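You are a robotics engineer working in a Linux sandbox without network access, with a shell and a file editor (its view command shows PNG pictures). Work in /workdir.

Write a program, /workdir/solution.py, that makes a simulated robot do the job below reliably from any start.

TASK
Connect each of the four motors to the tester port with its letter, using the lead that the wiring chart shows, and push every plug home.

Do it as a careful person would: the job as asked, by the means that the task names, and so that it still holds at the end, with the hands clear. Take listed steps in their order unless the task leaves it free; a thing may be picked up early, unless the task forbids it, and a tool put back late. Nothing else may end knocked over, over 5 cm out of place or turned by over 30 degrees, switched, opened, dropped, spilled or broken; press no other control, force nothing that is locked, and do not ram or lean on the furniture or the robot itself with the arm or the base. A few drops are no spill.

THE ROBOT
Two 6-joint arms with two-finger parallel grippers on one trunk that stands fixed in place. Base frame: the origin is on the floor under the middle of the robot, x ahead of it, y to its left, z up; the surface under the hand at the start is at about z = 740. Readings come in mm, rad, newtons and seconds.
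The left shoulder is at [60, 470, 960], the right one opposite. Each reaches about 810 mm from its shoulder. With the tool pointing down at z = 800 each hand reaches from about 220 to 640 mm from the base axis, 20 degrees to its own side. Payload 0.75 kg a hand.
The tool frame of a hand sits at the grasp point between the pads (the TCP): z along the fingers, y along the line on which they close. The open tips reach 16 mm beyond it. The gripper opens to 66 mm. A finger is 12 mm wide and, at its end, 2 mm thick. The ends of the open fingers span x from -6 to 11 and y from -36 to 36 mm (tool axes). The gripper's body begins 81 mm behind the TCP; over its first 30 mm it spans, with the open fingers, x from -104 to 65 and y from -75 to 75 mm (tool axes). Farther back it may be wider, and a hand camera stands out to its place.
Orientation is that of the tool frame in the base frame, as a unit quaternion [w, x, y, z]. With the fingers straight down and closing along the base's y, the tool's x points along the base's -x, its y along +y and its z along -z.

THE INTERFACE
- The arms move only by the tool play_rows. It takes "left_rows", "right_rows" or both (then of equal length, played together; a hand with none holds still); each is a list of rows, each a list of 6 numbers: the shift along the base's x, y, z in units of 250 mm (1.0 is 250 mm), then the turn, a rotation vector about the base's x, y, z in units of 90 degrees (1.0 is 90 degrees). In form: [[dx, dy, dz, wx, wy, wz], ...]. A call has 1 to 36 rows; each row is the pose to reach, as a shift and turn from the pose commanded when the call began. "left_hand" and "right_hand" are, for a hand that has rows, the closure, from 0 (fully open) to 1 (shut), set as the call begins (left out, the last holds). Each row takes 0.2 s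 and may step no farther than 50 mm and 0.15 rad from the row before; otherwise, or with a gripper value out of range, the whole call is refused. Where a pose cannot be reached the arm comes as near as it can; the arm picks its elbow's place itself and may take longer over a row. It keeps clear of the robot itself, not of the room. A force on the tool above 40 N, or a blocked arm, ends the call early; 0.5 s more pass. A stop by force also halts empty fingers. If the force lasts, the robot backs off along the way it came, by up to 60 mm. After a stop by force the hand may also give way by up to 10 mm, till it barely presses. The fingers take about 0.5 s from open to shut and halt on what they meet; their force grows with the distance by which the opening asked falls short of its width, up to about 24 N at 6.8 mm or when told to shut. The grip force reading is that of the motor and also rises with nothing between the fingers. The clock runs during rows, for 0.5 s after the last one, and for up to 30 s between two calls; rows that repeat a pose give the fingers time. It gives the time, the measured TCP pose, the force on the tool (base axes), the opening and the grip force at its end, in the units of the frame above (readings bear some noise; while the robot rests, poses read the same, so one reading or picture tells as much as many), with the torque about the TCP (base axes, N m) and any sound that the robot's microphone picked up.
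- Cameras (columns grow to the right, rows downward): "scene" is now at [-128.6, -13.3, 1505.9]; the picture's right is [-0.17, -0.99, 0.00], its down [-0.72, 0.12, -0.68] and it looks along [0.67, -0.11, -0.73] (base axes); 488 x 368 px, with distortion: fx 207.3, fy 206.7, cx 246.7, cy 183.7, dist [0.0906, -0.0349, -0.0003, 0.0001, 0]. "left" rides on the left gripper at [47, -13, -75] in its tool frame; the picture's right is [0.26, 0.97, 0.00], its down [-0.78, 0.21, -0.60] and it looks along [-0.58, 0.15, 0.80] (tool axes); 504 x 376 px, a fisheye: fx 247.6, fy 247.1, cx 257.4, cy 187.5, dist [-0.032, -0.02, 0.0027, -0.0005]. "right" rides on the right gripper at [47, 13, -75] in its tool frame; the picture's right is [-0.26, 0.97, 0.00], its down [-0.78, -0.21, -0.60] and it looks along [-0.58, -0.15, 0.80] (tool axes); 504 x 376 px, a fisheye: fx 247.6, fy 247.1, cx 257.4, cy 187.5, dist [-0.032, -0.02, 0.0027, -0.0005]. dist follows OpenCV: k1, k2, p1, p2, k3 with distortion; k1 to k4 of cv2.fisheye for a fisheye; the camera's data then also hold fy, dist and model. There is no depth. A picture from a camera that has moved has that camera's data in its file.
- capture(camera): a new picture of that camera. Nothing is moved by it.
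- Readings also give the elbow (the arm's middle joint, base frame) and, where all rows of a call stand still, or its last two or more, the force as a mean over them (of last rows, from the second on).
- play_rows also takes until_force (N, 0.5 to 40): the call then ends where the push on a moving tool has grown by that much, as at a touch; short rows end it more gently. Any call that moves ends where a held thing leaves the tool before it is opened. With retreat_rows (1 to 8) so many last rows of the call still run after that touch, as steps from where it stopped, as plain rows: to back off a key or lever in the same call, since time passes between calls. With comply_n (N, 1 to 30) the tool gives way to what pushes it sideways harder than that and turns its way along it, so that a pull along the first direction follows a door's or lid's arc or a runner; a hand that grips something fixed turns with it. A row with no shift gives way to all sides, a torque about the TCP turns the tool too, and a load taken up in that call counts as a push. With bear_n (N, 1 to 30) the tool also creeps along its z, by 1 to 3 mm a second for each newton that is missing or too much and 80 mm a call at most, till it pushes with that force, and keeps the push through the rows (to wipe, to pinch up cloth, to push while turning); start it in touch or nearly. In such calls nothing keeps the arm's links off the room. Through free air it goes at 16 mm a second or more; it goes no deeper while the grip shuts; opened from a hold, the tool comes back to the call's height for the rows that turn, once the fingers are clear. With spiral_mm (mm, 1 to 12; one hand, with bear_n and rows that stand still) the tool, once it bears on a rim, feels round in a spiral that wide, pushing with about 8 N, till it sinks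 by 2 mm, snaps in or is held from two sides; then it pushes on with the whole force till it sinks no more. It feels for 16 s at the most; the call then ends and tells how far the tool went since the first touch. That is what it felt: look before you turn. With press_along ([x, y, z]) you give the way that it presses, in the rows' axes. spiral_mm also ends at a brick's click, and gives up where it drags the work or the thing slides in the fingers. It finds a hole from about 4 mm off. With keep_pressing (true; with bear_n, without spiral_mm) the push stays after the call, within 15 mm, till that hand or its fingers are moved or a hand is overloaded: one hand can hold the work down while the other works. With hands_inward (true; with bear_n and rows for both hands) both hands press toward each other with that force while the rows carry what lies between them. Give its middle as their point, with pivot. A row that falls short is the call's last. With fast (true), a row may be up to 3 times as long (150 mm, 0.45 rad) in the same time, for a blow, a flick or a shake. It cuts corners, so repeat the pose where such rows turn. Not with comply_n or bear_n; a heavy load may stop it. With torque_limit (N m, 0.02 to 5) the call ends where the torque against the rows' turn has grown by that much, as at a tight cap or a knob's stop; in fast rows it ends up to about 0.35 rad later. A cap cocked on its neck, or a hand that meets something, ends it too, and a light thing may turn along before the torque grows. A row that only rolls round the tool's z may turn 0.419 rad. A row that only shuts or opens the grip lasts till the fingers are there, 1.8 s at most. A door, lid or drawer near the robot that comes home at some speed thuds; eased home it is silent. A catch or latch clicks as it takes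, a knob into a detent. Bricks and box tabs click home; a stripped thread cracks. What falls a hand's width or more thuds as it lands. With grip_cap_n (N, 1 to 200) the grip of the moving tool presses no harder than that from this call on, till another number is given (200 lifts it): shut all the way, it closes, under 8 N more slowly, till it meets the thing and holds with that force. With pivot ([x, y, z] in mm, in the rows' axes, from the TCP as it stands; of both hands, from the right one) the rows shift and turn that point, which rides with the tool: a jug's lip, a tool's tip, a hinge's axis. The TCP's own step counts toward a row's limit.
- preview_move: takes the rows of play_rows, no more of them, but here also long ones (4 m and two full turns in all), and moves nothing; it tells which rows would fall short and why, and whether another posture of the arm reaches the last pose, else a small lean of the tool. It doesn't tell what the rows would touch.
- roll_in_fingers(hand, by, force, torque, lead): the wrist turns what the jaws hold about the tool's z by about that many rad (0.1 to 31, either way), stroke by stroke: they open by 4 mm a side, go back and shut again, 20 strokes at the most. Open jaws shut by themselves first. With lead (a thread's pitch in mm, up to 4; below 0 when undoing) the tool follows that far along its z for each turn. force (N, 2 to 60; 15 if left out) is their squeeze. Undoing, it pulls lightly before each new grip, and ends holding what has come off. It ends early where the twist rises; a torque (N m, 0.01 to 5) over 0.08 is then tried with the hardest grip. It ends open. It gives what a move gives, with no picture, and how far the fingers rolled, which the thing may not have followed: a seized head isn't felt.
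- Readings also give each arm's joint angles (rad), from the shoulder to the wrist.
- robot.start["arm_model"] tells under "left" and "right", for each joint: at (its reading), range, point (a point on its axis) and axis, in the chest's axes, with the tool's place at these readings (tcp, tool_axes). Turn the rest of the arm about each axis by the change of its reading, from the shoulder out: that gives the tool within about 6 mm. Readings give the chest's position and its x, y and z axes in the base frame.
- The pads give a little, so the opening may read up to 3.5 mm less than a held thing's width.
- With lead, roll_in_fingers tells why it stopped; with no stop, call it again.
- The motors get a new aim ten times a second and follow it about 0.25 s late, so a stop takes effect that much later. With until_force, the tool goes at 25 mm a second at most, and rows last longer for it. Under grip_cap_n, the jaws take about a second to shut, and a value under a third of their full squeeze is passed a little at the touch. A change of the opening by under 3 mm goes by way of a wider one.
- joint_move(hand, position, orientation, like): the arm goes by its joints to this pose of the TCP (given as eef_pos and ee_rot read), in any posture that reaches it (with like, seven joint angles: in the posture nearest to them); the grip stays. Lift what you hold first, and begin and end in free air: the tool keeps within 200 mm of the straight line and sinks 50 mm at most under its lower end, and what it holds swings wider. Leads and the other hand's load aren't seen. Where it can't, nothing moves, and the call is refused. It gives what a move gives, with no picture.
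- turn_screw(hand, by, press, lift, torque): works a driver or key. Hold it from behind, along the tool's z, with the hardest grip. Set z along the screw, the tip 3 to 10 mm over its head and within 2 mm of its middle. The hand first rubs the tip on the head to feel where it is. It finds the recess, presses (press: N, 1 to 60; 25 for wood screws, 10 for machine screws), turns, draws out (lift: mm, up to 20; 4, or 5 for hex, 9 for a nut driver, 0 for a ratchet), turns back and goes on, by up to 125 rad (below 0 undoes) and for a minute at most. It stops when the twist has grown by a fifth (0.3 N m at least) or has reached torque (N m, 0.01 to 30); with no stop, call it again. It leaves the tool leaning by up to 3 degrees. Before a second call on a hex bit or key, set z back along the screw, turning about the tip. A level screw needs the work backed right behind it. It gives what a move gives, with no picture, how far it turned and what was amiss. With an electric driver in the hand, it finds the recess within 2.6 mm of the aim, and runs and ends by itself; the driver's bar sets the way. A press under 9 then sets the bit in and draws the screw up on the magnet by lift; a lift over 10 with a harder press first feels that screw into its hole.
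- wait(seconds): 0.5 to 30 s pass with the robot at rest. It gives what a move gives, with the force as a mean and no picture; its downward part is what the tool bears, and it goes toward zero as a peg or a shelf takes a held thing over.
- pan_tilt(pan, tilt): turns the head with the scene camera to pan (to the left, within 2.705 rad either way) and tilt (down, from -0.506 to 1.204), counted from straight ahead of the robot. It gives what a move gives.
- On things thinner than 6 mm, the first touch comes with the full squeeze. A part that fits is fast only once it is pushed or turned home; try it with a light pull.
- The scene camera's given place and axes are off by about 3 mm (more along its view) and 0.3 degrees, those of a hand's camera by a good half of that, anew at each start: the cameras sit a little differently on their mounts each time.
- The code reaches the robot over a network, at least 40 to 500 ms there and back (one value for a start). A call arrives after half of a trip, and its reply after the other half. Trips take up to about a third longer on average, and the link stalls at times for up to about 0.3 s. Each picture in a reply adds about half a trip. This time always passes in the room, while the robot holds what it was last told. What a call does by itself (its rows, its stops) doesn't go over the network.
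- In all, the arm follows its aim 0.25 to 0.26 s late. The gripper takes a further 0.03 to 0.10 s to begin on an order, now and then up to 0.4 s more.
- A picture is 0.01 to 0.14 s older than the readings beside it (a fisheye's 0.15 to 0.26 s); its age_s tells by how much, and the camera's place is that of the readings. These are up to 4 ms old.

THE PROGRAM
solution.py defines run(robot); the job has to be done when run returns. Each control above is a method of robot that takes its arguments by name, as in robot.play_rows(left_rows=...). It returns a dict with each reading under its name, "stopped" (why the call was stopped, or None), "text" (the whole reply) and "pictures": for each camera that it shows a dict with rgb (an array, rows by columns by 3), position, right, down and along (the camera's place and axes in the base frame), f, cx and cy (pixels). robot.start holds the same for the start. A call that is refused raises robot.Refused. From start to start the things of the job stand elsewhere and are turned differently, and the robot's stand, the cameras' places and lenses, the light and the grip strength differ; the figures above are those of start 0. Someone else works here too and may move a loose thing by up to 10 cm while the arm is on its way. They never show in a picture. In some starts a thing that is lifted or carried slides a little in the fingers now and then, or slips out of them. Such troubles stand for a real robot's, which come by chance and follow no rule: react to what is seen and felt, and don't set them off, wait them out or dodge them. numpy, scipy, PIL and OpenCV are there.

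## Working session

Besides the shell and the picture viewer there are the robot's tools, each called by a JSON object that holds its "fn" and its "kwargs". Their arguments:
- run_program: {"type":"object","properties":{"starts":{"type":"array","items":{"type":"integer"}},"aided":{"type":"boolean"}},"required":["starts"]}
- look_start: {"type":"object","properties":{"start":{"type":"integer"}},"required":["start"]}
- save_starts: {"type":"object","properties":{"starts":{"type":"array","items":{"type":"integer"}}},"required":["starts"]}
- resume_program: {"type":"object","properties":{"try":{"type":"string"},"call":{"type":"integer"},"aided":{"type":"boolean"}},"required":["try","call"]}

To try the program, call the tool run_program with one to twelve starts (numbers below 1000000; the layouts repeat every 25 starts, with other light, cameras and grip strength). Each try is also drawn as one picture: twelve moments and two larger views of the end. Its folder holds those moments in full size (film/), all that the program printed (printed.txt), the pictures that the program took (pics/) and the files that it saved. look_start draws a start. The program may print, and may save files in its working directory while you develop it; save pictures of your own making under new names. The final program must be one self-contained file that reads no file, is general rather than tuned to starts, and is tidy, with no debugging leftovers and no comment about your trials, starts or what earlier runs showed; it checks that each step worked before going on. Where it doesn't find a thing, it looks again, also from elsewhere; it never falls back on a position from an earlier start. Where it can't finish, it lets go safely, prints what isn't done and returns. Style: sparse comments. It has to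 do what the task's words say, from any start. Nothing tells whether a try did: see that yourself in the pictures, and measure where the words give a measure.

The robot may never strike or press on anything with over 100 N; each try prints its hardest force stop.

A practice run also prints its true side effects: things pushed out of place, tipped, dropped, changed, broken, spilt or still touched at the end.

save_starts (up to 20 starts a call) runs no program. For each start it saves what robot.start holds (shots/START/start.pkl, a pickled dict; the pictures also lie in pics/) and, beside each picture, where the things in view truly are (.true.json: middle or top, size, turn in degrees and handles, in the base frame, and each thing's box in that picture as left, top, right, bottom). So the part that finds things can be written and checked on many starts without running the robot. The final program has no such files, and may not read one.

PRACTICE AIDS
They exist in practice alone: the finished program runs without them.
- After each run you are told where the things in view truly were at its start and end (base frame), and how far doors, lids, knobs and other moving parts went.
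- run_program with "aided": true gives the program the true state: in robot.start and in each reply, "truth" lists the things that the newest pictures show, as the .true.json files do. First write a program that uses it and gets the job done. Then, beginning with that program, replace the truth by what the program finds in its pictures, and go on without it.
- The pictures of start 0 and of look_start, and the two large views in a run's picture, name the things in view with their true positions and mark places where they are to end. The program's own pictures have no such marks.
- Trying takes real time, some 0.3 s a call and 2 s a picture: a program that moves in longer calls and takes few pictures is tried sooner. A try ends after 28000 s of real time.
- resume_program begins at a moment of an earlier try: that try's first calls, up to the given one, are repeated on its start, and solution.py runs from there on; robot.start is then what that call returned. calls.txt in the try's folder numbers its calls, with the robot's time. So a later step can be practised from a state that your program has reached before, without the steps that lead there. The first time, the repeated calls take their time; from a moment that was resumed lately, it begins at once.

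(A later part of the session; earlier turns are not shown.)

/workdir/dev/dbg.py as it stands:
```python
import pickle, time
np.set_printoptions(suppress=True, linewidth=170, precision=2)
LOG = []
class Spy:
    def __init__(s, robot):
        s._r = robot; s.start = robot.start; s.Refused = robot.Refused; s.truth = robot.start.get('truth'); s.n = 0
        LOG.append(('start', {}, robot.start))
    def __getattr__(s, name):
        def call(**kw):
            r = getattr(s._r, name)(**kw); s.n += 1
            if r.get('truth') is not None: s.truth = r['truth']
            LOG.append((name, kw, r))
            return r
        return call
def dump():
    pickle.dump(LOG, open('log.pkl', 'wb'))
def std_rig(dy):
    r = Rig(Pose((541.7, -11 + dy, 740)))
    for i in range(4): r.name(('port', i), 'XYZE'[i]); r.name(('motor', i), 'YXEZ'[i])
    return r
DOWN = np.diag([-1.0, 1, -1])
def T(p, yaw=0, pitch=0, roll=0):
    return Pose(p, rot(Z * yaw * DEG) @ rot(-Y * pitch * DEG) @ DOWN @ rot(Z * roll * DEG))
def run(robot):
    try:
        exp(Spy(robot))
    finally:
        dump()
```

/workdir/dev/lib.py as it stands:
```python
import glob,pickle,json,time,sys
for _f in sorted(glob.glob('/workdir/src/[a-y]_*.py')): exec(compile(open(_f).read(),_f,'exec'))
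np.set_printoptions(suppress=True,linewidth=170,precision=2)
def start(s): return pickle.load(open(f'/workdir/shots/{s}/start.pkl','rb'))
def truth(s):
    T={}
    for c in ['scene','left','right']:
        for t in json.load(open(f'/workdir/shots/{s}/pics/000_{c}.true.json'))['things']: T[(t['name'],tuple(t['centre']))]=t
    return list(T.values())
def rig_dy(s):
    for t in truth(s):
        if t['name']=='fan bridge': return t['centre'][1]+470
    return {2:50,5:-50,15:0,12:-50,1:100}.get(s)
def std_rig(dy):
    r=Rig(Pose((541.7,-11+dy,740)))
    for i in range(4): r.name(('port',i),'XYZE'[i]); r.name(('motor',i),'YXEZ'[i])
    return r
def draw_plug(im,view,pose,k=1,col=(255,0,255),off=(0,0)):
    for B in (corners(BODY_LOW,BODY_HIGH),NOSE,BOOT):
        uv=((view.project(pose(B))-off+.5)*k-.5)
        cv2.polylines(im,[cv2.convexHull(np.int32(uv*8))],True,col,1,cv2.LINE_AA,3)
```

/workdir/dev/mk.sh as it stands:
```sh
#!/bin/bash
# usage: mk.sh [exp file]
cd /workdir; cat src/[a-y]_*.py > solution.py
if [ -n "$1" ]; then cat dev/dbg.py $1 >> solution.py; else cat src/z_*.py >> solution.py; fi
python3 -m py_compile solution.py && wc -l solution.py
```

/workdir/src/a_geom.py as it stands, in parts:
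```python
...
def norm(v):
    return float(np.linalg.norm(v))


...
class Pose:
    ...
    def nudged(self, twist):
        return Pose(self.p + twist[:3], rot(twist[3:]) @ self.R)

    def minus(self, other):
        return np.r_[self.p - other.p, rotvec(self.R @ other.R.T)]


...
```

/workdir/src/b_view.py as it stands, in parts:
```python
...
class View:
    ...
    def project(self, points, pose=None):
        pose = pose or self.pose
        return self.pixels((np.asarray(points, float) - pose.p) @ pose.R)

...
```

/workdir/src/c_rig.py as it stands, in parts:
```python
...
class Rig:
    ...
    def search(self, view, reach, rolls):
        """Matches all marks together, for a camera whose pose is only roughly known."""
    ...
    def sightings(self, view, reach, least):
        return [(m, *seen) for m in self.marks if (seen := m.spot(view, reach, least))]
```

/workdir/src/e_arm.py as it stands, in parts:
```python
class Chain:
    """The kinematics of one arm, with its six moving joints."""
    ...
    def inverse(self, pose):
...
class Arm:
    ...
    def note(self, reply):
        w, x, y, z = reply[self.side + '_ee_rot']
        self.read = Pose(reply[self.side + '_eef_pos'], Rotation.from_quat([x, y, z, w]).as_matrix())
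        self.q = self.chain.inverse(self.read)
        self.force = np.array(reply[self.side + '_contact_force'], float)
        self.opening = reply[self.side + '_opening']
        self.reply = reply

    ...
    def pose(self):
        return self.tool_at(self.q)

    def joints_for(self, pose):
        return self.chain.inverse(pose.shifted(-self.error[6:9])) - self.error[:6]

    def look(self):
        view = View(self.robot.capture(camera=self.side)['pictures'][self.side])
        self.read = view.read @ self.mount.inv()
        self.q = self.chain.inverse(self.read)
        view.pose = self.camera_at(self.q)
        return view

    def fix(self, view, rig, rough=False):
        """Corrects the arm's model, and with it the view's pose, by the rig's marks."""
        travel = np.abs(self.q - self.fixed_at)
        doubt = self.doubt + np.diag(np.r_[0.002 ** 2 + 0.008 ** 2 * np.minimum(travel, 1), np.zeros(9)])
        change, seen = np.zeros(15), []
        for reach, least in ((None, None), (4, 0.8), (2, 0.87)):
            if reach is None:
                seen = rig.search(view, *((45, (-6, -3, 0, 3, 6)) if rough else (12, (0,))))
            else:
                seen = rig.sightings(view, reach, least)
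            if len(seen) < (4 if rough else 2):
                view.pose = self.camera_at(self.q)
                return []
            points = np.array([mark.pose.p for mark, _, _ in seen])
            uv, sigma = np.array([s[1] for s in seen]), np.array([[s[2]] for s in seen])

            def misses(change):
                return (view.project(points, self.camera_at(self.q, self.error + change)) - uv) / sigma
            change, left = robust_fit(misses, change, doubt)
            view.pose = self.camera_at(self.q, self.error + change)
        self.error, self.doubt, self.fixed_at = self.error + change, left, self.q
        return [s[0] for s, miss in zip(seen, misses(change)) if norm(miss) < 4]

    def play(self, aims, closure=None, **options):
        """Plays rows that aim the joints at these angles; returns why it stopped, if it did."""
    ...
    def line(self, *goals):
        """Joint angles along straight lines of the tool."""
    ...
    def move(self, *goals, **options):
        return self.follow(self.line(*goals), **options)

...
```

```bash
cd /workdir && cat dev/e1.py dev/rig.py && cat runs/006_start0/printed.txt | cut -c1-220 | head -60 && cat runs/006_start0/calls.txt | cut -c1-160 | head -60
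```

```text
def exp(robot):
    rig = std_rig(0); L = Arm(robot, 'left'); R = Arm(robot, 'right')
    R.move(T([320, -400, 1000]))
    def fix(A, rough=False):
        v = A.look(); v.balance(rig.mat); p = A.pose; s = A.fix(v, rig, rough); d = A.pose.minus(p)
        print(robot.n, 'fix', len(s), d[:3], d[3:] / DEG); return v
    def mv(A, g, **k):
        st = A.move(g, **k); d = A.pose.minus(g); print(robot.n, 'mv', st, d[:3], d[3:] / DEG, A.force); return st
    mv(L, T([440, 50, 860], 10, 25)); fix(L, True)
    mv(L, T([430, 150, 820], -20, 35)); fix(L)
    print(L.error, L.lag * 1000)
    g = T([440, 120, 800], 0, 35); mv(L, g); mv(L, g); fix(L)
    for d in [(2, 0, 0), (0, 1, 0), (0, 0, 1), (0, -1, -1.5), (-1, 0, 0.6), (0, 0.6, 0), (10, 0, 0), (0, 0, -0.7), (0, -0.7, 0)]:
        g = g.shifted(d); mv(L, g)
    fix(L); print(L.lag * 1000)
    mv(L, T([400, 290, 830], 45, 10))
    for c in (0, 0.4, 0.72, 1):
        L.grip(c); print(c, L.opening); L.look()
    L.grip(0.6)
    for pitch in (0, 35):
        mv(L, T([430, 240, 790], 0, pitch)); fix(L); mv(L, T([430, 240, 768], 0, pitch))
        mv(L, T([430, 240, 745], 0, pitch), pace=3, rest=False, until_force=6); print(L.pose.p, L.reply['text'][:0], L.read.p); fix(L)
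        mv(L, T([430, 240, 790], 0, pitch))
import numpy as np, cv2
from scipy.optimize import least_squares
from cam import Cam
from base import rv, logr
GLYPHS = {
 'X': [(355,-705),(0,-144),(-353,-705),(-665,-705),(-177,36),(-624,705),(-312,705),(0,206),(314,705),(624,705),(196,36),(665,-705)],
 'Y': [(148,-127),(148,-705),(-146,-705),(-146,-127),(-648,705),(-339,705),(0,108),(341,705),(650,705)],
 'Z': [(566,-705),(-565,-705),(-565,-496),(197,473),(-489,473),(-489,705),(525,705),(525,499),(-237,-474),(566,-474)],
 'E': [(-546,-705),(-546,705),(562,705),(562,476),(-251,476),(-251,122),(501,122),(501,-106),(-251,-106),(-251,-477),(603,-477),(603,-705)]}
RES = 8
def rect(w, h): return np.array([(-w,-h),(w,-h),(w,h),(-w,h)])/2
def texture(ground, *shapes):
    t = np.full((40*RES+1, 40*RES+1), ground*255, np.uint8)
    for poly, v in shapes:
        big = np.zeros((t.shape[0]*4,)*2, np.uint8)
        cv2.fillPoly(big, [np.round((np.array(poly)+20)*RES*4+1.5).astype(np.int32)], 255)
        m = cv2.resize(big, t.shape, interpolation=cv2.INTER_AREA)/255.
        t = t*(1-m)+v*255*m
    return (t/255).astype(np.float32)
def glyph(l, w, h): return np.array(GLYPHS[l])*[w/1410, h/1410]
DIM = dict(tz=34.9, pp=38.0, tlx=-25.2, m1=129., m2=212., sx=-27.5, sz=38.5, ux=-21.8, uz=58.1, lx=-23.7, lz=17.6)
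class Mark:
    def __init__(s, name, c, up, size, tex):
        s.name, s.c, s.size, s.tex = name, np.array(c, float), size, tex
        s.ex, s.ey = np.array([0,-1.,0]), np.array(up, float); s.n = np.cross(s.ex, s.ey)
def centres(d):
    o = {}
    for i, l in enumerate('XYZE'):
        y = d['pp']*(1.5-i); o['p'+l] = [0, y, d['tz']]; o['t'+l] = [d['tlx'], y, d['tz']]
    for l, y in zip('YXEZ', (d['m2'], d['m1'], -d['m1'], -d['m2'])):
        o['s'+l] = [d['sx'], y, d['sz']]; o['u'+l] = [d['ux'], y, d['uz']]; o['l'+l] = [d['lx'], y, d['lz']]
    return {k: np.array(v) for k, v in o.items()}
def marks(d=DIM):
    C = centres(d); o = []
    port = texture(0, (rect(23,17),1), (rect(13.8,6.8),0)); sock = texture(1, (rect(13.8,6.8),0))
    for l in 'XYZE':
        o += [Mark('p'+l, C['p'+l], (1,0,0), (30,24), port), Mark('t'+l, C['t'+l], (1,0,0), (28,24), texture(0,(glyph(l,19.6,20),1))),
              Mark('s'+l, C['s'+l], (0,0,1), (20.5,14.5), sock), Mark('u'+l, C['u'+l], (0,0,1), (18.5,17), texture(1,(glyph(l,13.5,14.2),0))),
              Mark('l'+l, C['l'+l], (0,0,1), (23,18), texture(1,(glyph(l,14.5,15.2),0)))]
    return o
_rays = {}
def rays(c):
    k = (tuple(c.f), tuple(c.c), c.rgb.shape)
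    if k not in _rays:
        h, w = c.rgb.shape[:2]; _rays[k] = c.ray(np.dstack(np.meshgrid(np.arange(w), np.arange(h))))
    return _rays[k]
def draw(c, m, blur=1.0):
    if (c.p-m.c)@m.n < 0.2*np.linalg.norm(c.p-m.c) or (m.c-c.p)@c.R[:,2] < 0.45*np.linalg.norm(c.p-m.c): return None
    q = c.proj(m.c+rect(*m.size)@np.array([m.ex,m.ey])); h, w = c.rgb.shape[:2]
    x0,y0 = np.maximum(np.floor(q.min(0)).astype(int)-3,0); x1,y1 = np.minimum(np.ceil(q.max(0)).astype(int)+4,[w,h])
    if x1-x0<10 or y1-y0<10: return None
    d = rays(c)[y0:y1,x0:x1]@c.R.T
    P = c.p+d*(((m.c-c.p)@m.n)/np.minimum(d@m.n,-1e-3))[...,None]-m.c
    ab = np.dstack([P@m.ex,P@m.ey]).astype(np.float32)
    big = (cv2.resize(ab,None,fx=4,fy=4,interpolation=cv2.INTER_LINEAR)+20)*RES
    S = cv2.resize(cv2.remap(m.tex,big,None,cv2.INTER_LINEAR,borderMode=cv2.BORDER_REPLICATE),(x1-x0,y1-y0),interpolation=cv2.INTER_AREA)
    S = cv2.GaussianBlur(S,(0,0),blur)
    ok = (np.abs(ab[...,0])<m.size[0]/2)&(np.abs(ab[...,1])<m.size[1]/2)
    if m.name[0]=='l':
        t = ((m.c[0]-4.5)-c.p[0])/d[...,0]; ok &= (c.p[2]+t*d[...,2]) < m.c[2]+11.3
    return (x0,y0,x1,y1),S,ok,ab
def ncc(g, box, S, ok, n):
    x0,y0,x1,y1 = box
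    G = cv2.copyMakeBorder(g,n,n,n,n,cv2.BORDER_CONSTANT)[y0:y1+2*n,x0:x1+2*n]
    w = ok.astype(np.float32); N = w.sum(); T = ((S-S[ok].mean())*w).astype(np.float32)
    cc = lambda a,b: cv2.matchTemplate(a,b,cv2.TM_CCORR)
    var = cc(G*G,w)-cc(G,w)**2/N
    return cc(G,T)/np.sqrt((np.maximum(var,0)+N*16)*((T*T).sum()+1e-6))
def gray(c): return c.rgb.astype(np.float32).mean(2)
def coarse(c, M, n=45):
    g = gray(c); best = None; R0 = c.R.copy()
    for roll in np.radians([-6,-3,0,3,6]):
        c.R = R0@rv([0,0,roll]); tot = 0; maps=[]
        for m in M:
            o = draw(c,m,1.3)
            if o is None or o[2].sum()<40: continue
            s = np.maximum(ncc(cv2.GaussianBlur(g,(0,0),0.8),*o[:3],n),0)**3
            maps.append((m,s)); tot = tot+cv2.dilate(s,np.ones((5,5)))
        if not maps: continue
        tot = cv2.GaussianBlur(tot,(0,0),1); i,j = np.unravel_index(tot.argmax(),tot.shape)
        if best is None or tot.max()>best[0]:
            obs=[]
            for m,s in maps:
                i0,j0=max(i-4,0),max(j-4,0); sub=s[i0:i+5,j0:j+5]; a,b=np.unravel_index(sub.argmax(),sub.shape)
                if sub.max()>0.6**3: obs.append((m,c.proj(m.c)+[j0+b-n,i0+a-n],1.0))
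            best = (tot.max(),obs)
    c.R = R0
    return best
def solve(c, obs, p0, R0, sp=8, sr=0.07):
    def f(x):
        c.p,c.R = p0+x[:3],rv(x[3:])@R0
        r = np.array([(c.proj(m.c)-uv)/s for m,uv,s in obs]); n = np.linalg.norm(r,axis=1,keepdims=True)+1e-9
        return np.r_[(r*np.sqrt(4*np.log1p(n*n/4))/n).ravel(),x[:3]/sp,x[3:]/sr]
    f(least_squares(f,np.r_[c.p-p0,logr(c.R@R0.T)],x_scale=[1,1,1,.01,.01,.01]).x)
def fine(c, M, n=3, thr=0.85, blur=1.0):
    g = gray(c); obs=[]
    for m in M:
        o = draw(c,m,blur)
        if o is None or o[2].sum()<40: continue
        s = ncc(g,*o[:3],n); i,j = np.unravel_index(s.argmax(),s.shape)
        if s.max()<thr or not(0<i<2*n and 0<j<2*n): continue
        gr = np.array([s[i,j+1]-s[i,j-1],s[i+1,j]-s[i-1,j]])/2; xy=(s[i+1,j+1]+s[i-1,j-1]-s[i+1,j-1]-s[i-1,j+1])/4
        H = np.array([[s[i,j+1]+s[i,j-1]-2*s[i,j],xy],[xy,s[i+1,j]+s[i-1,j]-2*s[i,j]]])
        obs.append((m,c.proj(m.c)+[j-n,i-n]-np.linalg.solve(H,gr),0.1+3*(1-s.max())))
    return obs
def locate(c, M, origin):
    c.p = c.p-origin; p0,R0 = c.p.copy(),c.R.copy()
    b = coarse(c,M)
    if b is None or len(b[1])<3: return []
    solve(c,b[1],p0,R0)
    for n,t in ((4,.75),(3,.85),(2,.88)):
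        obs = fine(c,M,n,t)
        if len(obs)<3: return []
        solve(c,obs,p0,R0)
    return obs
2 mv None [-1.6   2.4  -5.24] [ 0.47  0.23 -0.02] [ 1.4 -1.8  0.5]
3 fix 0 [ 1.73 -0.31  0.44] [ 0.01 -0.95  2.68]
4 mv None [-1.48  1.71 -0.85] [ 0.    0.3  -0.07] [ 1.3 -1.4  0.2]
5 fix 1 [-1.4   1.62 -0.82] [-0.03  0.31 -0.04]
[ 0.    0.    0.   -0.02  0.01  0.06  0.7  -2.41  0.29  0.15 -0.18 -0.12 -0.   -0.   -0.  ] [[ -1.59 -12.44 -21.73 -10.38   1.22  -5.71]
 [  3.4   13.42   0.88   5.55   9.09  10.01]]
6 mv None [-1.23  0.44  0.4 ] [-0.62  0.   -0.07] [-0.9  1.6  0.3]
7 mv None [0.5  0.45 0.25] [ 0.18 -0.14  0.07] [ 1.8 -2.2 -0.1]
8 fix 0 [-0.36 -1.    0.19] [-0.23  0.05 -0.07]
9 mv None [-0.36  1.65 -0.06] [ 0.17 -0.09  0.07] [-0.4  1.3 -0.2]
10 mv None [ 0.61 -1.84  0.7 ] [-0.16 -0.07 -0.4 ] [ 1.6 -1.2 -0.1]
11 mv None [-1.27  2.47 -2.76] [0.43 0.27 0.03] [ 0.  -0.6 -0.9]
12 mv None [ 0.93 -2.57  0.64] [-0.1  -0.44 -0.26] [ 2.  -3.7 -0.8]
13 mv None [-2.66  2.85 -3.25] [0.25 0.27 0.21] [-1.1  1.4 -0.1]
14 mv None [ 1.03 -0.13  0.53] [-0.15  0.02  0.33] [ 1.8 -0.9 -0.6]
15 mv None [-0.42 -0.3   1.58] [ 0.11 -0.07 -0.06] [ 0.5  0.  -0.1]
16 mv None [-0.52 -0.02 -1.41] [ 0.32 -0.07 -0.36] [ 0.1 -0.3 -1.5]
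17 mv None [-0.82  0.52 -0.83] [ 0.23  0.3  -0.02] [ 0.8  0.  -1.3]
18 fix 4 [ 0.07  0.28 -0.36] [0.01 0.04 0.02]
[[ -4.06 -13.39 -28.15   2.93   3.62  -9.32]
 [  1.14  16.48 -11.97  13.55  13.61  -2.58]]
19 mv None [ 2.22 -1.33  5.64] [-0.04 -0.44  0.01] [-0.1 -0.5 -0.8]
0 65.9
0.4 40.0
0.72 17.9
1 0.0
29 mv None [-0.68 -2.22  0.85] [-0.86  0.46  0.36] [-0.1  0.6  0.2]
30 fix 0 [0. 0. 0.] [0. 0. 0.]
31 mv None [-1.9  -0.18  0.4 ] [-0.32  0.46 -0.14] [-3.4  2.  -0.8]
32 mv stopped in row 6 (left hand): the force on the tool changed by as much as was asked; the commanded pose now lies on the row's line, as far along as the tool got [ 0.29 -0.15 10.39] [-0.58  0.14  0.06] [-0.1  0.7  5
[430.29 239.85 755.39]  [430.8 239.2 756.7]
33 fix 0 [0. 0. 0.] [0. 0. 0.]
34 mv None [ 1.43 -0.18 12.77] [-0.39  0.09  0.27] [ 5.1 -4.1 -1.7]
35 mv None [-2.82 -1.69 11.23] [-0.32  0.59 -0.92] [-1.   0.4  0.6]
36 fix 3 [ 0.35 -0.35  0.53] [-0.12 -0.06  0.02]
37 mv None [-2.63 -0.55  7.83] [-0.04  0.49 -0.94] [ 0.   0.6 -0.3]
38 mv stopped in row 11 (left hand): the force on the tool changed by as much as was asked; the commanded pose now lies on the row's line, as far along as the tool got [-2.71  0.13 13.07] [ 0.3   0.46 -1.1 ] [-0.4  0.8  
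[427.29 240.13 758.07]  [425.6 242.3 757.7]
39 fix 0 [0. 0. 0.] [0. 0. 0.]
40 mv None [-0.66 -1.16 17.56] [ 0.18  0.63 -0.46] [-0.1  0.  -0.1]
1 3.1 s play_rows
2 5.5 s play_rows
3 5.6 s capture
4 8.3 s play_rows
5 8.4 s capture
6 10.3 s play_rows
7 11.5 s play_rows
8 11.6 s capture
9 12.8 s play_rows
10 14.0 s play_rows
11 15.2 s play_rows
12 16.4 s play_rows
13 17.6 s play_rows
14 18.9 s play_rows
15 20.1 s play_rows
16 21.3 s play_rows
17 22.5 s play_rows
18 22.6 s capture
19 25.5 s play_rows
20 26.6 s play_rows
21 26.7 s capture
22 27.9 s play_rows
23 28.0 s capture
24 29.2 s play_rows
25 29.3 s capture
26 30.5 s play_rows
27 30.6 s capture
28 32.1 s play_rows
29 34.9 s play_rows
30 34.9 s capture
31 36.2 s play_rows
32 38.2 s play_rows
33 38.2 s capture
34 39.7 s play_rows
35 43.3 s play_rows
36 43.4 s capture
37 44.8 s play_rows
38 47.6 s play_rows
39 47.7 s capture
40 49.1 s play_rows
```

View /workdir/start0/pics/000_scene.png

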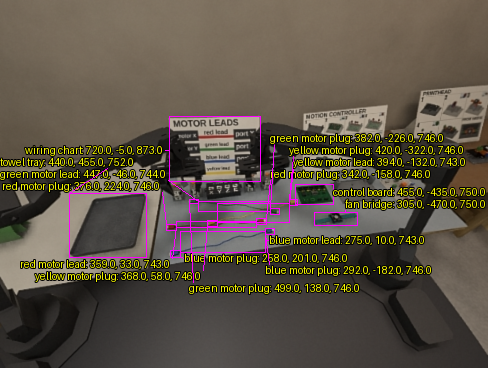

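```bash
cd /workdir && cat > dev/t2.py <<'E'
exec(open('/workdir/dev/lib.py').read())
LOG=pickle.load(open(sys.argv[1]+'/log.pkl','rb'))
class Fake:
    start=LOG[0][2]
    def capture(s,camera): return s.cur
rb=Fake(); L=Arm(rb,'left'); rig=std_rig(0)
first=True
for n,(name,kw,r) in enumerate(LOG):
    if name=='capture' and kw['camera']=='left':
        rb.cur=r; v=L.look(); p=L.pose; t=time.time()
        s0=rig.search(v,*((45,(-6,-3,0,3,6)) if first else (12,(0,))))
        s=L.fix(v,rig,first); first=False
        si=rig.sightings(v,3,0.8)
        print(n,len(s0),len(s),len(si),L.pose.minus(p)[:3],'t %.2f'%(time.time()-t))
        print('   ',[(m.kind[:4]+str(m.index),tuple(np.round(uv-v.project(m.pose.p),1)),round(float(sg),2)) for m,uv,sg in si])
E
python3 dev/t2.py runs/006_start0 | sed 's/np.float64//g'
```

```text
3 10 0 10 [ 1.73 -0.31  0.44] t 0.22
    [('port0', ((0.0), (-0.0)), 0.25), ('sock1', ((-0.1), (-0.0)), 0.2), ('port2', ((-0.2), (-0.1)), 0.31), ('port3', ((-0.0), (0.0)), 0.2), ('port0', ((0.1), (0.0)), 0.21), ('port1', ((0.1), (-0.3)), 0.48), ('head1', ((0.0), (0.1)), 0.3), ('foot1', ((0.0), (-0.0)), 0.3), ('port2', ((0.0), (0.0)), 0.21), ('port3', ((0.0), (0.1)), 0.25)]
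5 4 1 4 [-1.4   1.62 -0.82] t 0.10
    [('port0', ((0.6), (-0.1)), 0.65), ('sock1', ((-0.1), (-0.1)), 0.21), ('head1', ((-0.0), (0.1)), 0.25), ('foot1', ((0.2), (0.0)), 0.34)]
8 5 0 4 [-0.36 -1.    0.19] t 0.10
    [('sock1', ((-0.1), (-0.0)), 0.21), ('head1', ((0.2), (0.0)), 0.28), ('foot1', ((0.1), (0.1)), 0.3), ('port3', ((0.0), (-0.0)), 0.27)]
18 4 4 4 [ 0.07  0.28 -0.36] t 0.10
    [('sock1', ((-0.2), (-0.0)), 0.24), ('head1', ((0.2), (0.0)), 0.3), ('foot1', ((0.2), (0.1)), 0.31), ('port2', ((-0.1), (-0.1)), 0.5)]
21 3 0 3 [1.08 0.05 0.33] t 0.04
    [('sock0', ((-0.0), (-0.0)), 0.2), ('head0', ((0.1), (0.3)), 0.41), ('foot0', ((0.0), (-0.1)), 0.26)]
23 3 3 3 [ 0.22  0.02 -0.17] t 0.03
    [('sock0', ((-0.0), (-0.0)), 0.2), ('head0', ((0.1), (0.2)), 0.42), ('foot0', ((0.0), (-0.0)), 0.27)]
25 3 3 3 [ 0.09 -0.1  -0.05] t 0.03
    [('sock0', ((-0.0), (-0.0)), 0.2), ('head0', ((0.1), (0.2)), 0.4), ('foot0', ((0.0), (0.0)), 0.25)]
27 3 3 3 [ 0.03  0.02 -0.03] t 0.03
    [('sock0', ((-0.0), (-0.0)), 0.2), ('head0', ((0.1), (0.1)), 0.4), ('foot0', ((0.0), (-0.0)), 0.26)]
30 0 0 0 [0. 0. 0.] t 0.03
    []
33 0 0 0 [0. 0. 0.] t 0.02
    []
36 4 1 4 [0.31 0.82 0.02] t 0.07
    [('port0', ((-0.2), (-0.2)), 0.49), ('port1', ((0.2), (-0.0)), 0.42), ('port0', ((-0.0), (-0.0)), 0.28), ('foot1', ((-0.0), (0.1)), 0.38)]
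39 0 0 0 [0. 0. 0.] t 0.02
    []
```

```bash
cd /workdir && python3 - <<'E'
import re
s=open('src/e_arm.py').read()
s=s.replace("""        self.error, self.doubt, self.fixed_at = self.error + change, left, self.q
        return [s[0] for s, miss in zip(seen, misses(change)) if norm(miss) < 4]
""","""        agreeing = [s[0] for s, miss in zip(seen, misses(change)) if norm(miss) < 4]
        self.error, self.doubt, self.fixed_at = self.error + change, left, self.q
        return agreeing
""")
open('src/e_arm.py','w').write(s)
E
cat > dev/t3.py <<'E'
exec(open('/workdir/dev/lib.py').read())
np.set_printoptions(precision=1)
LOG=pickle.load(open(sys.argv[1]+'/log.pkl','rb'))
class Fake:
    start=LOG[0][2]
L=Arm(Fake(),'left'); cmd=L.read
for n,(name,kw,r) in enumerate(LOG[:30]):
    if name=='play_rows' and 'left_rows' in kw:
        q0=L.q.copy(); L.note(r)
        P=[cmd.nudged(np.array(row)*np.repeat([250,np.pi/2],3)) for row in kw['left_rows']]; cmd=P[-1]
        A=[L.chain.inverse(p) for p in P]
        print(n,len(A),'push-q0',(A[-2]-q0)*1000,'moved',(L.q-q0)*1000,'push-q',(A[-2]-L.q)*1000,'rest-q',(A[-1]-L.q)*1000)
print(LOG[2][2]['text']); print(LOG[2][2].keys())
E
python3 dev/t3.py runs/006_start0; cat runs/005_start0/printed.txt | cut -c1-200 | head -90
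```

```text
2 9 push-q0 [  56.8  407.6 -118.6 -457.3 -451.4  427.4] moved [  54.1  395.7  -94.9 -453.3 -451.3  424.2] push-q [  2.7  11.9 -23.6  -4.   -0.2   3.2] rest-q [ -0.3  -2.1 -13.6   3.    5.8  -3.8]
4 10 push-q0 [-162.4 -314.6  778.7 -515.7 -776.4  -33.9] moved [-161.4 -303.1  779.8 -502.4 -778.8  -46.9] push-q [ -1.  -11.5  -1.1 -13.3   2.4  13. ] rest-q [  1.9   2.1 -13.8  -6.9   7.2   6.8]
6 6 push-q0 [ 111.3  192.1 -279.1   66.4  316.6  303.7] moved [ 106.9  171.5 -245.3   53.8  294.4  306.1] push-q [  4.4  20.5 -33.8  12.6  22.2  -2.4] rest-q [  1.9   7.6 -22.5   4.7  18.3 -10.3]
7 3 push-q0 [  5.1  25.5 -42.4  17.7  31.5 -21.9] moved [  1.1   7.6 -13.4   4.4  17.1 -11.3] push-q [  4.   17.9 -28.9  13.4  14.4 -10.6] rest-q [  1.3   3.5 -15.2   4.    7.8  -5.3]
9 3 push-q0 [ -5.7  21.  -33.7  16.6  14.6 -18.4] moved [-4.7  0.6  1.1 -1.9  0.1 -2.7] push-q [ -1.   20.4 -34.9  18.6  14.5 -15.7] rest-q [  1.7   6.2 -21.4   8.5   8.7 -10.1]
10 3 push-q0 [ -2.2   5.5 -35.   20.5   0.6 -17.9] moved [ -1.    0.8  -5.4   4.8  -7.1 -10.2] push-q [ -1.2   4.6 -29.6  15.7   7.8  -7.7] rest-q [  1.5   4.6 -15.    4.5  13.4  -1. ]
11 3 push-q0 [  1.4 -12.4   0.7  17.7  21.7   4.4] moved [-0.8 -0.5  9.4  1.6  6.5  2.2] push-q [  2.2 -11.8  -8.6  16.   15.2   2.1] rest-q [  2.2   2.9 -22.5   5.   10.4  -3.3]
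12 3 push-q0 [  6.3  22.2 -41.9  -7.7   5.2   6. ] moved [  5.2   6.5 -15.3 -12.6  -1.3  11.7] push-q [  1.1  15.7 -26.6   4.9   6.5  -5.7] rest-q [ -1.5   0.6 -13.8  15.9  11.1 -11.3]
13 3 push-q0 [ -3.3 -18.3   3.6  30.2  16.8 -17.7] moved [-0.2 -5.9 20.6  6.  -0.3  4.8] push-q [ -3.1 -12.5 -17.1  24.2  17.  -22.5] rest-q [ -1.1   2.  -28.6  15.3  12.5 -18.4]
14 3 push-q0 [ -4.7 -13.7 -41.5  26.2  12.1 -29.2] moved [ -3.4  -0.5 -14.4   8.6   3.  -10.9] push-q [ -1.3 -13.3 -27.1  17.6   9.1 -18.3] rest-q [  0.9   1.2 -17.9   7.8   9.1 -12. ]
15 3 push-q0 [-18.2  30.1 -53.4  30.    3.2 -52.2] moved [-14.7  10.4 -25.   12.8   0.5 -37.3] push-q [ -3.5  19.6 -28.3  17.1   2.7 -14.9] rest-q [ -1.6   5.  -20.1   8.3   7.5  -8.8]
16 3 push-q0 [ -4.8  23.5 -19.9  -2.9  -1.2   0.6] moved [ -0.2   7.6   1.5 -10.2  -5.8   5.9] push-q [ -4.5  15.9 -21.4   7.3   4.5  -5.3] rest-q [ -2.3   0.6 -21.4  15.7  10.2 -10.6]
17 3 push-q0 [ -2.  -14.3 -32.3  27.6  17.5 -17. ] moved [ -0.5  -0.7  -4.5  17.    4.8 -10.9] push-q [ -1.6 -13.6 -27.8  10.6  12.6  -6.1] rest-q [ -1.6   1.2 -19.6   3.5   7.   -0.8]
19 11 push-q0 [-333.  -325.5  277.3  671.9  218.4  -89.7] moved [-327.4 -321.1  279.8  655.9  216.9  -79. ] push-q [ -5.7  -4.4  -2.6  16.    1.4 -10.7] rest-q [ -3.1  10.5 -10.6  10.7  -3.6  -7.3]
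20 3 push-q0 [ -2.2   6.1 -15.4   9.5   2.5  -6.6] moved [-0.6 -0.5  0.2  2.5  1.2 -2.4] push-q [ -1.6   6.6 -15.5   6.9   1.3  -4.2] rest-q [ -1.6   6.6 -15.5   6.9   1.3  -4.2]
22 3 push-q0 [ -1.7   3.7 -12.7   7.1   2.1  -3.9] moved [ 1.5 -0.1 -0.  -2.4 -0.2  6.8] push-q [ -3.2   3.8 -12.7   9.5   2.4 -10.8] rest-q [ -3.2   3.8 -12.7   9.5   2.4 -10.8]
24 3 push-q0 [ -2.5   3.3 -12.7   9.3   2.4  -7.3] moved [ 0.9 -0.1 -0.6 -0.1  1.1  3.4] push-q [ -3.4   3.4 -12.    9.4   1.3 -10.7] rest-q [ -3.4   3.4 -12.    9.4   1.3 -10.7]
26 3 push-q0 [ -3.7   3.8 -13.    9.8   1.5 -10. ] moved [-0.2 -0.8 -0.   0.2  0.8 -0.5] push-q [ -3.4   4.5 -13.    9.6   0.8  -9.5] rest-q [ -3.4   4.5 -13.    9.6   0.8  -9.5]
28 3 push-q0 [ -3.6   4.2 -13.3   9.6   1.   -9.8] moved [ 0.1 -0.1 -0.7  0.2  0.8 -0.2] push-q [ -3.6   4.3 -12.5   9.5   0.2  -9.6] rest-q [ -3.6   4.3 -12.5   9.5   0.2  -9.6]
29 11 push-q0 [ -27.1  257.8 -260.1  251.6   30.9 -981.6] moved [ -24.4  237.8 -236.8  258.8   27.6 -982.2] push-q [ -2.7  20.  -23.3  -7.1   3.2   0.6] rest-q [  0.3   6.8 -13.3 -12.9   0.7   4.2]
time_s: 5.5
left_eef_pos: [438.4, 52.4, 854.8]
left_ee_rot: [0.214, -0.084, 0.973, 0.023]
left_contact_force: [1.4, -1.8, 0.5]
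left_moment: [0.1, 0.1, 0.06]
left_opening: 65.9
left_grasp_force: 0.0
left_joint angles: [0.972, 0.731, 0.0, 1.204, -0.454, 1.07, 1.335]
left_elbow: [198.1, 267.9, 1142.9]
right_eef_pos: [319.3, -400.9, 1004.5]
right_ee_rot: [0.0, 0.0, 1.0, 0.004]
right_contact_force: [1.3, 0.2, -0.2]
right_moment: [-0.05, 0.05, 0.04]
right_opening: 65.9
right_grasp_force: 0.1
right_joint angles: [0.253, -0.281, 0.0, 2.054, 0.009, 1.365, 0.251]
right_elbow: [34.9, -476.8, 1264.9]
left joints allow a turn about the tool's z of: [4.363, -1.571]
chest position: [0.1, -0.0, 960.1]
chest axes: [[1.0, 0.0, 0.0], [0.0, 1.0, 0.0], [0.0, 0.0, 1.0]]
head pan, tilt: [-0.168, 0.824]
dict_keys(['stopped', 'text', 'time_s', 'left_eef_pos', 'left_ee_rot', 'left_contact_force', 'left_moment', 'left_opening', 'left_grasp_force', 'left_joint angles', 'left_elbow', 'right_eef_pos', 'right_ee_rot', 'right_contact_force', 'right_moment', 'right_opening', 'right_grasp_force', 'right_joint angles', 'right_elbow', "left joints allow a turn about the tool's z of", 'chest position', 'chest axes', 'head pan, tilt', 'truth', 'pictures'])
```

```bash
cd /workdir && cat > dev/e2.py <<'E'
def exp(robot):
    rng = np.random.default_rng(0)
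    L = Arm(robot, 'left'); R = Arm(robot, 'right')
    r = robot.preview_move(left_rows=[[0.1, 0, 0, 0, 0, 0], [3, 0, 0, 0, 0, 0]]); print(r['text']); print(r.keys())
    R.move(T([320, -400, 1000]))
    mid = np.array([0, 2, -18, 5, 8, -5]) / 1000; F = np.array([3, 15, 9, 8, 6, 7]) / 1000
    for g in (T([430, 117, 830], 0, 35), T([430, 300, 830], 0, 35)):
        L.move(g); q0 = L.joints_for(g)
        for i in range(45):
            way = np.where(rng.random(6) < 0.5 + np.clip((q0 - L.q) / 0.06, -0.4, 0.4), 1, -1)
            u = mid + way * (F + rng.uniform(-0.005, 0.010, 6))
            L.play([L.q + u] * (1 if i % 3 else 3))
    w = Rotation.from_matrix(g.R).as_quat()
    r = robot.joint_move(hand='left', position=list(g.p), orientation=[w[3], *w[:3]]); print(r['text'])
    L.note(r); L.commanded = g
    for i in range(20):
        way = np.where(rng.random(6) < 0.5 + np.clip((q0 - L.q) / 0.06, -0.4, 0.4), 1, -1)
        u = mid + way * (F + rng.uniform(-0.005, 0.010, 6))
        L.play([L.q + u] * (1 if i % 3 else 3))
E
dev/mk.sh dev/e2.py
```

```text
719 solution.py
```

{"fn": "run_program", "kwargs": {"starts": [0,3]}}

```text
start 0: the program ran to its end; ended at 112 s after 115 calls; force stops 0; side effects: none; picture: runs/007_start0/film.png
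truly, at the start (base frame, mm): blue motor lead middle [275.0, 10.0, 743.0]; blue motor plug middle [258.0, 201.0, 746.0], turned 5.0 degrees; blue motor plug middle [292.0, -182.0, 746.0], turned -175.0 degrees; red motor lead middle [359.0, 33.0, 743.0]; red motor plug middle [376.0, 224.0, 746.0], turned -5.0 degrees; red motor plug middle [342.0, -158.0, 746.0], turned 175.0 degrees; yellow motor lead middle [394.0, -132.0, 743.0]; yellow motor plug middle [368.0, 58.0, 746.0], turned 8.0 degrees; yellow motor plug middle [420.0, -322.0, 746.0], turned -172.0 degrees; green motor lead middle [447.0, -46.0, 744.0]; green motor plug middle [499.0, 138.0, 746.0], turned -14.0 degrees; green motor plug middle [382.0, -226.0, 746.0], turned 156.0 degrees; control board middle [455.0, -435.0, 750.0], turned -93.0 degrees; fan bridge middle [305.0, -470.0, 750.0], turned -87.0 degrees; wiring chart middle [720.0, -5.0, 873.0], turned -96.0 degrees; towel tray middle [440.0, 455.0, 752.0], turned -90.0 degrees
truly, at the end (base frame, mm): blue motor lead middle [275.0, 10.0, 743.0]; blue motor plug middle [258.0, 201.0, 746.0], turned 5.0 degrees; blue motor plug middle [292.0, -182.0, 746.0], turned -175.0 degrees; red motor lead middle [359.0, 33.0, 743.0]; red motor plug middle [376.0, 224.0, 746.0], turned -5.0 degrees; red motor plug middle [342.0, -158.0, 746.0], turned 175.0 degrees; yellow motor lead middle [394.0, -132.0, 743.0]; yellow motor plug middle [368.0, 58.0, 746.0], turned 8.0 degrees; yellow motor plug middle [420.0, -322.0, 746.0], turned -172.0 degrees; green motor lead middle [447.0, -46.0, 744.0]; green motor plug middle [499.0, 138.0, 746.0], turned -14.0 degrees; green motor plug middle [382.0, -226.0, 746.0], turned 156.0 degrees; towel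 tray middle [440.0, 455.0, 752.0], turned -90.0 degrees; fan bridge middle [305.0, -470.0, 750.0], turned -87.0 degrees; control board middle [455.0, -435.0, 750.0], turned -93.0 degrees; wiring chart middle [720.0, -5.0, 873.0], turned -96.0 degrees
left hand would fall short: row 2 (row 2: the arm is stretched; short by 605.0 mm and 0.0 rad; no clear posture reaches the last pose from here)
dict_keys(['stopped', 'text', 'left hand would fall short', 'pictures'])
time_s: 93.0
left_eef_pos: [430.3, 299.9, 829.1]
left_ee_rot: [0.3, 0.0, 0.954, -0.002]
left_contact_force: [0.8, 0.3, 1.3]
left_moment: [-0.15, 0.05, -0.05]
left_opening: 65.9
left_grasp_force: 0.1
left_joint angles: [0.585, 0.248, 0.0, 2.267, -1.283, 0.332, 1.765]
left_elbow: [169.9, 397.0, 1236.1]
right_eef_pos: [318.8, -400.6, 1004.3]
right_ee_rot: [0.0, 0.002, 1.0, 0.005]
right_contact_force: [-0.2, 0.2, 0.4]
right_moment: [0.01, -0.04, 0.05]
right_opening: 65.9
right_grasp_force: 0.1
right_joint angles: [0.255, -0.281, 0.0, 2.056, 0.01, 1.365, 0.255]
right_elbow: [34.9, -476.9, 1265.0]
chest position: [0.1, -0.0, 960.1]
chest axes: [[1.0, 0.0, 0.0], [0.0, 1.0, 0.0], [0.0, 0.0, 1.0]]
head pan, tilt: [-0.168, 0.824]

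start 3: the program ran to its end; ended at 134 s after 115 calls; force stops 0; side effects: none; picture: runs/007_start3/film.png
truly, at the start (base frame, mm): blue motor lead middle [279.0, -135.0, 743.0]; blue motor plug middle [297.0, 56.0, 746.0], turned -2.0 degrees; blue motor plug middle [246.0, -324.0, 746.0], turned 169.0 degrees; red motor lead middle [462.0, -47.0, 743.0]; red motor plug middle [448.0, 145.0, 746.0], turned 4.0 degrees; red motor plug middle [464.0, -238.0, 746.0], turned 178.0 degrees; yellow motor lead middle [347.0, -7.0, 743.0]; yellow motor plug middle [303.0, 180.0, 746.0], turned 13.0 degrees; yellow motor plug middle [390.0, -194.0, 746.0], turned -167.0 degrees; green motor lead middle [460.0, 28.0, 744.0]; green motor plug middle [488.0, 217.0, 746.0], turned -4.0 degrees; green motor plug middle [429.0, -161.0, 746.0], turned 174.0 degrees; control board middle [455.0, -435.0, 750.0], turned -93.0 degrees; fan bridge middle [305.0, -470.0, 750.0], turned -87.0 degrees
truly, at the end (base frame, mm): blue motor lead middle [279.0, -135.0, 743.0]; blue motor plug middle [297.0, 56.0, 746.0], turned -2.0 degrees; blue motor plug middle [246.0, -324.0, 746.0], turned 169.0 degrees; red motor lead middle [462.0, -47.0, 743.0]; red motor plug middle [448.0, 145.0, 746.0], turned 4.0 degrees; red motor plug middle [464.0, -238.0, 746.0], turned 178.0 degrees; yellow motor lead middle [347.0, -7.0, 743.0]; yellow motor plug middle [303.0, 180.0, 746.0], turned 13.0 degrees; yellow motor plug middle [390.0, -194.0, 746.0], turned -167.0 degrees; green motor lead middle [460.0, 28.0, 744.0]; green motor plug middle [488.0, 217.0, 746.0], turned -4.0 degrees; green motor plug middle [429.0, -161.0, 746.0], turned 174.0 degrees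; towel tray middle [440.0, 455.0, 752.0], turned -90.0 degrees; fan bridge middle [305.0, -470.0, 750.0], turned -87.0 degrees; control board middle [455.0, -435.0, 750.0], turned -93.0 degrees
left hand would fall short: row 2 (row 2: the arm is stretched; short by 618.0 mm and 0.0 rad; no clear posture reaches the last pose from here)
dict_keys(['stopped', 'text', 'left hand would fall short', 'pictures'])
time_s: 111.1
left_eef_pos: [430.0, 302.7, 828.5]
left_ee_rot: [0.298, -0.002, 0.954, 0.002]
left_contact_force: [0.4, -0.2, 2.0]
left_moment: [0.09, -0.03, 0.13]
left_opening: 66.0
left_grasp_force: 0.1
left_joint angles: [0.581, 0.248, 0.0, 2.269, -1.274, 0.337, 1.754]
left_elbow: [169.9, 397.9, 1236.0]
right_eef_pos: [319.0, -399.8, 1003.4]
right_ee_rot: [-0.001, 0.002, 1.0, 0.008]
right_contact_force: [0.4, 0.0, -0.1]
right_moment: [0.01, -0.02, 0.02]
right_opening: 66.0
right_grasp_force: 0.0
right_joint angles: [0.253, -0.281, 0.0, 2.058, 0.017, 1.361, 0.251]
right_elbow: [34.9, -476.1, 1264.9]
chest position: [0.1, 0.1, 960.0]
chest axes: [[1.0, 0.0, 0.0], [0.0, 1.0, 0.0], [0.0, 0.0, 1.0]]
head pan, tilt: [-0.258, 0.963]
```

```bash
cd /workdir && cat > dev/plot.py <<'E'
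import cv2,numpy as np
def scatter(series,title='',size=(420,320),xr=None,yr=None):
    im=np.full((size[1],size[0],3),255,np.uint8)
    xs=np.concatenate([s[0] for s in series]); ys=np.concatenate([s[1] for s in series])
    xr=xr or (xs.min(),xs.max()); yr=yr or (ys.min(),ys.max())
    f=lambda x,y:(int(35+(x-xr[0])/(xr[1]-xr[0]+1e-9)*(size[0]-45)),int(size[1]-20-(y-yr[0])/(yr[1]-yr[0]+1e-9)*(size[1]-40)))
    def ticks(r):
        st=10**np.floor(np.log10((r[1]-r[0])/3+1e-12)); st*=1 if (r[1]-r[0])/st<9 else (2 if (r[1]-r[0])/st<18 else 5)
        return np.arange(np.ceil(r[0]/st),np.floor(r[1]/st)+1)*st
    for t in ticks(xr): cv2.line(im,f(t,yr[0]),f(t,yr[1]),(120,)*3 if abs(t)<1e-9 else (225,)*3); cv2.putText(im,'%g'%t,(f(t,0)[0]-10,size[1]-5),0,.35,(0,0,0))
    for t in ticks(yr): cv2.line(im,f(xr[0],t),f(xr[1],t),(120,)*3 if abs(t)<1e-9 else (225,)*3); cv2.putText(im,'%g'%t,(2,f(0,t)[1]+4),0,.35,(0,0,0))
    C=[(255,0,0),(0,0,255),(0,160,0),(0,160,220),(200,0,200),(0,0,0),(200,200,0),(120,120,120)]
    for i,s in enumerate(series):
        for x,y in zip(s[0],s[1]): cv2.circle(im,f(x,y),2,C[i%8],-1)
    cv2.putText(im,title,(40,14),0,.45,(0,0,0)); return im
def grid(ims,cols,out):
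    while len(ims)%cols: ims.append(np.full_like(ims[0],255))
    cv2.imwrite(out,np.vstack([np.hstack(ims[i:i+cols]) for i in range(0,len(ims),cols)]))
E
cat > dev/t3.py <<'E'
exec(open('/workdir/dev/lib.py').read())
sys.path.insert(0,'/workdir/dev'); from plot import *
ims=[]
for d in sys.argv[1:]:
    LOG=pickle.load(open(d+'/log.pkl','rb'))
    class Fake:
        start=LOG[0][2]
    L=Arm(Fake(),'left'); cmd=L.read; D=[]; seg=0
    J=lambda r:np.array(r['left_joint angles'])[Chain.USED]
    qp=J(LOG[0][2])
    for n,(name,kw,r) in enumerate(LOG):
        if name=='joint_move':
            w,x,y,z=kw['orientation']; cmd=Pose(kw['position'],Rotation.from_quat([x,y,z,w]).as_matrix()); L.note(r); qp=J(r); seg+=1
        if name=='play_rows' and 'left_rows' in kw:
            q0=L.q.copy(); L.note(r)
            cmd=cmd.nudged(np.array(kw['left_rows'][-1])*np.repeat([250,np.pi/2],3))
            A=L.chain.inverse(cmd)
            if len(kw['left_rows'])>3: seg+=1
            else: D.append(np.r_[seg,len(kw['left_rows']),(A-q0)*1000,(J(r)-qp)*1000,(J(r)-L.q)*1000])
            qp=J(r)
    D=np.array(D); print(D[:,14:].mean(0),D[:,14:].std(0))
    for j in range(6):
        ims.append(scatter([(D[m,2+j],D[m,8+j]) for s in (1,2,3) for k in (1,3) for m in [(D[:,0]==s)&(D[:,1]==k)]],'%s j%d'%(d[-6:],j)))
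grid(ims,3,'v/m.png')
E
python3 dev/t3.py runs/007_start0 runs/007_start3
```

```text
[-0.2  -0.05 -0.51  0.77  0.03 -1.19] [0.69 0.74 1.07 3.01 1.3  3.2 ]
[-0.39  0.27 -0.05 -0.43 -0.48 -0.12] [0.78 0.75 0.94 3.04 1.18 3.39]
```

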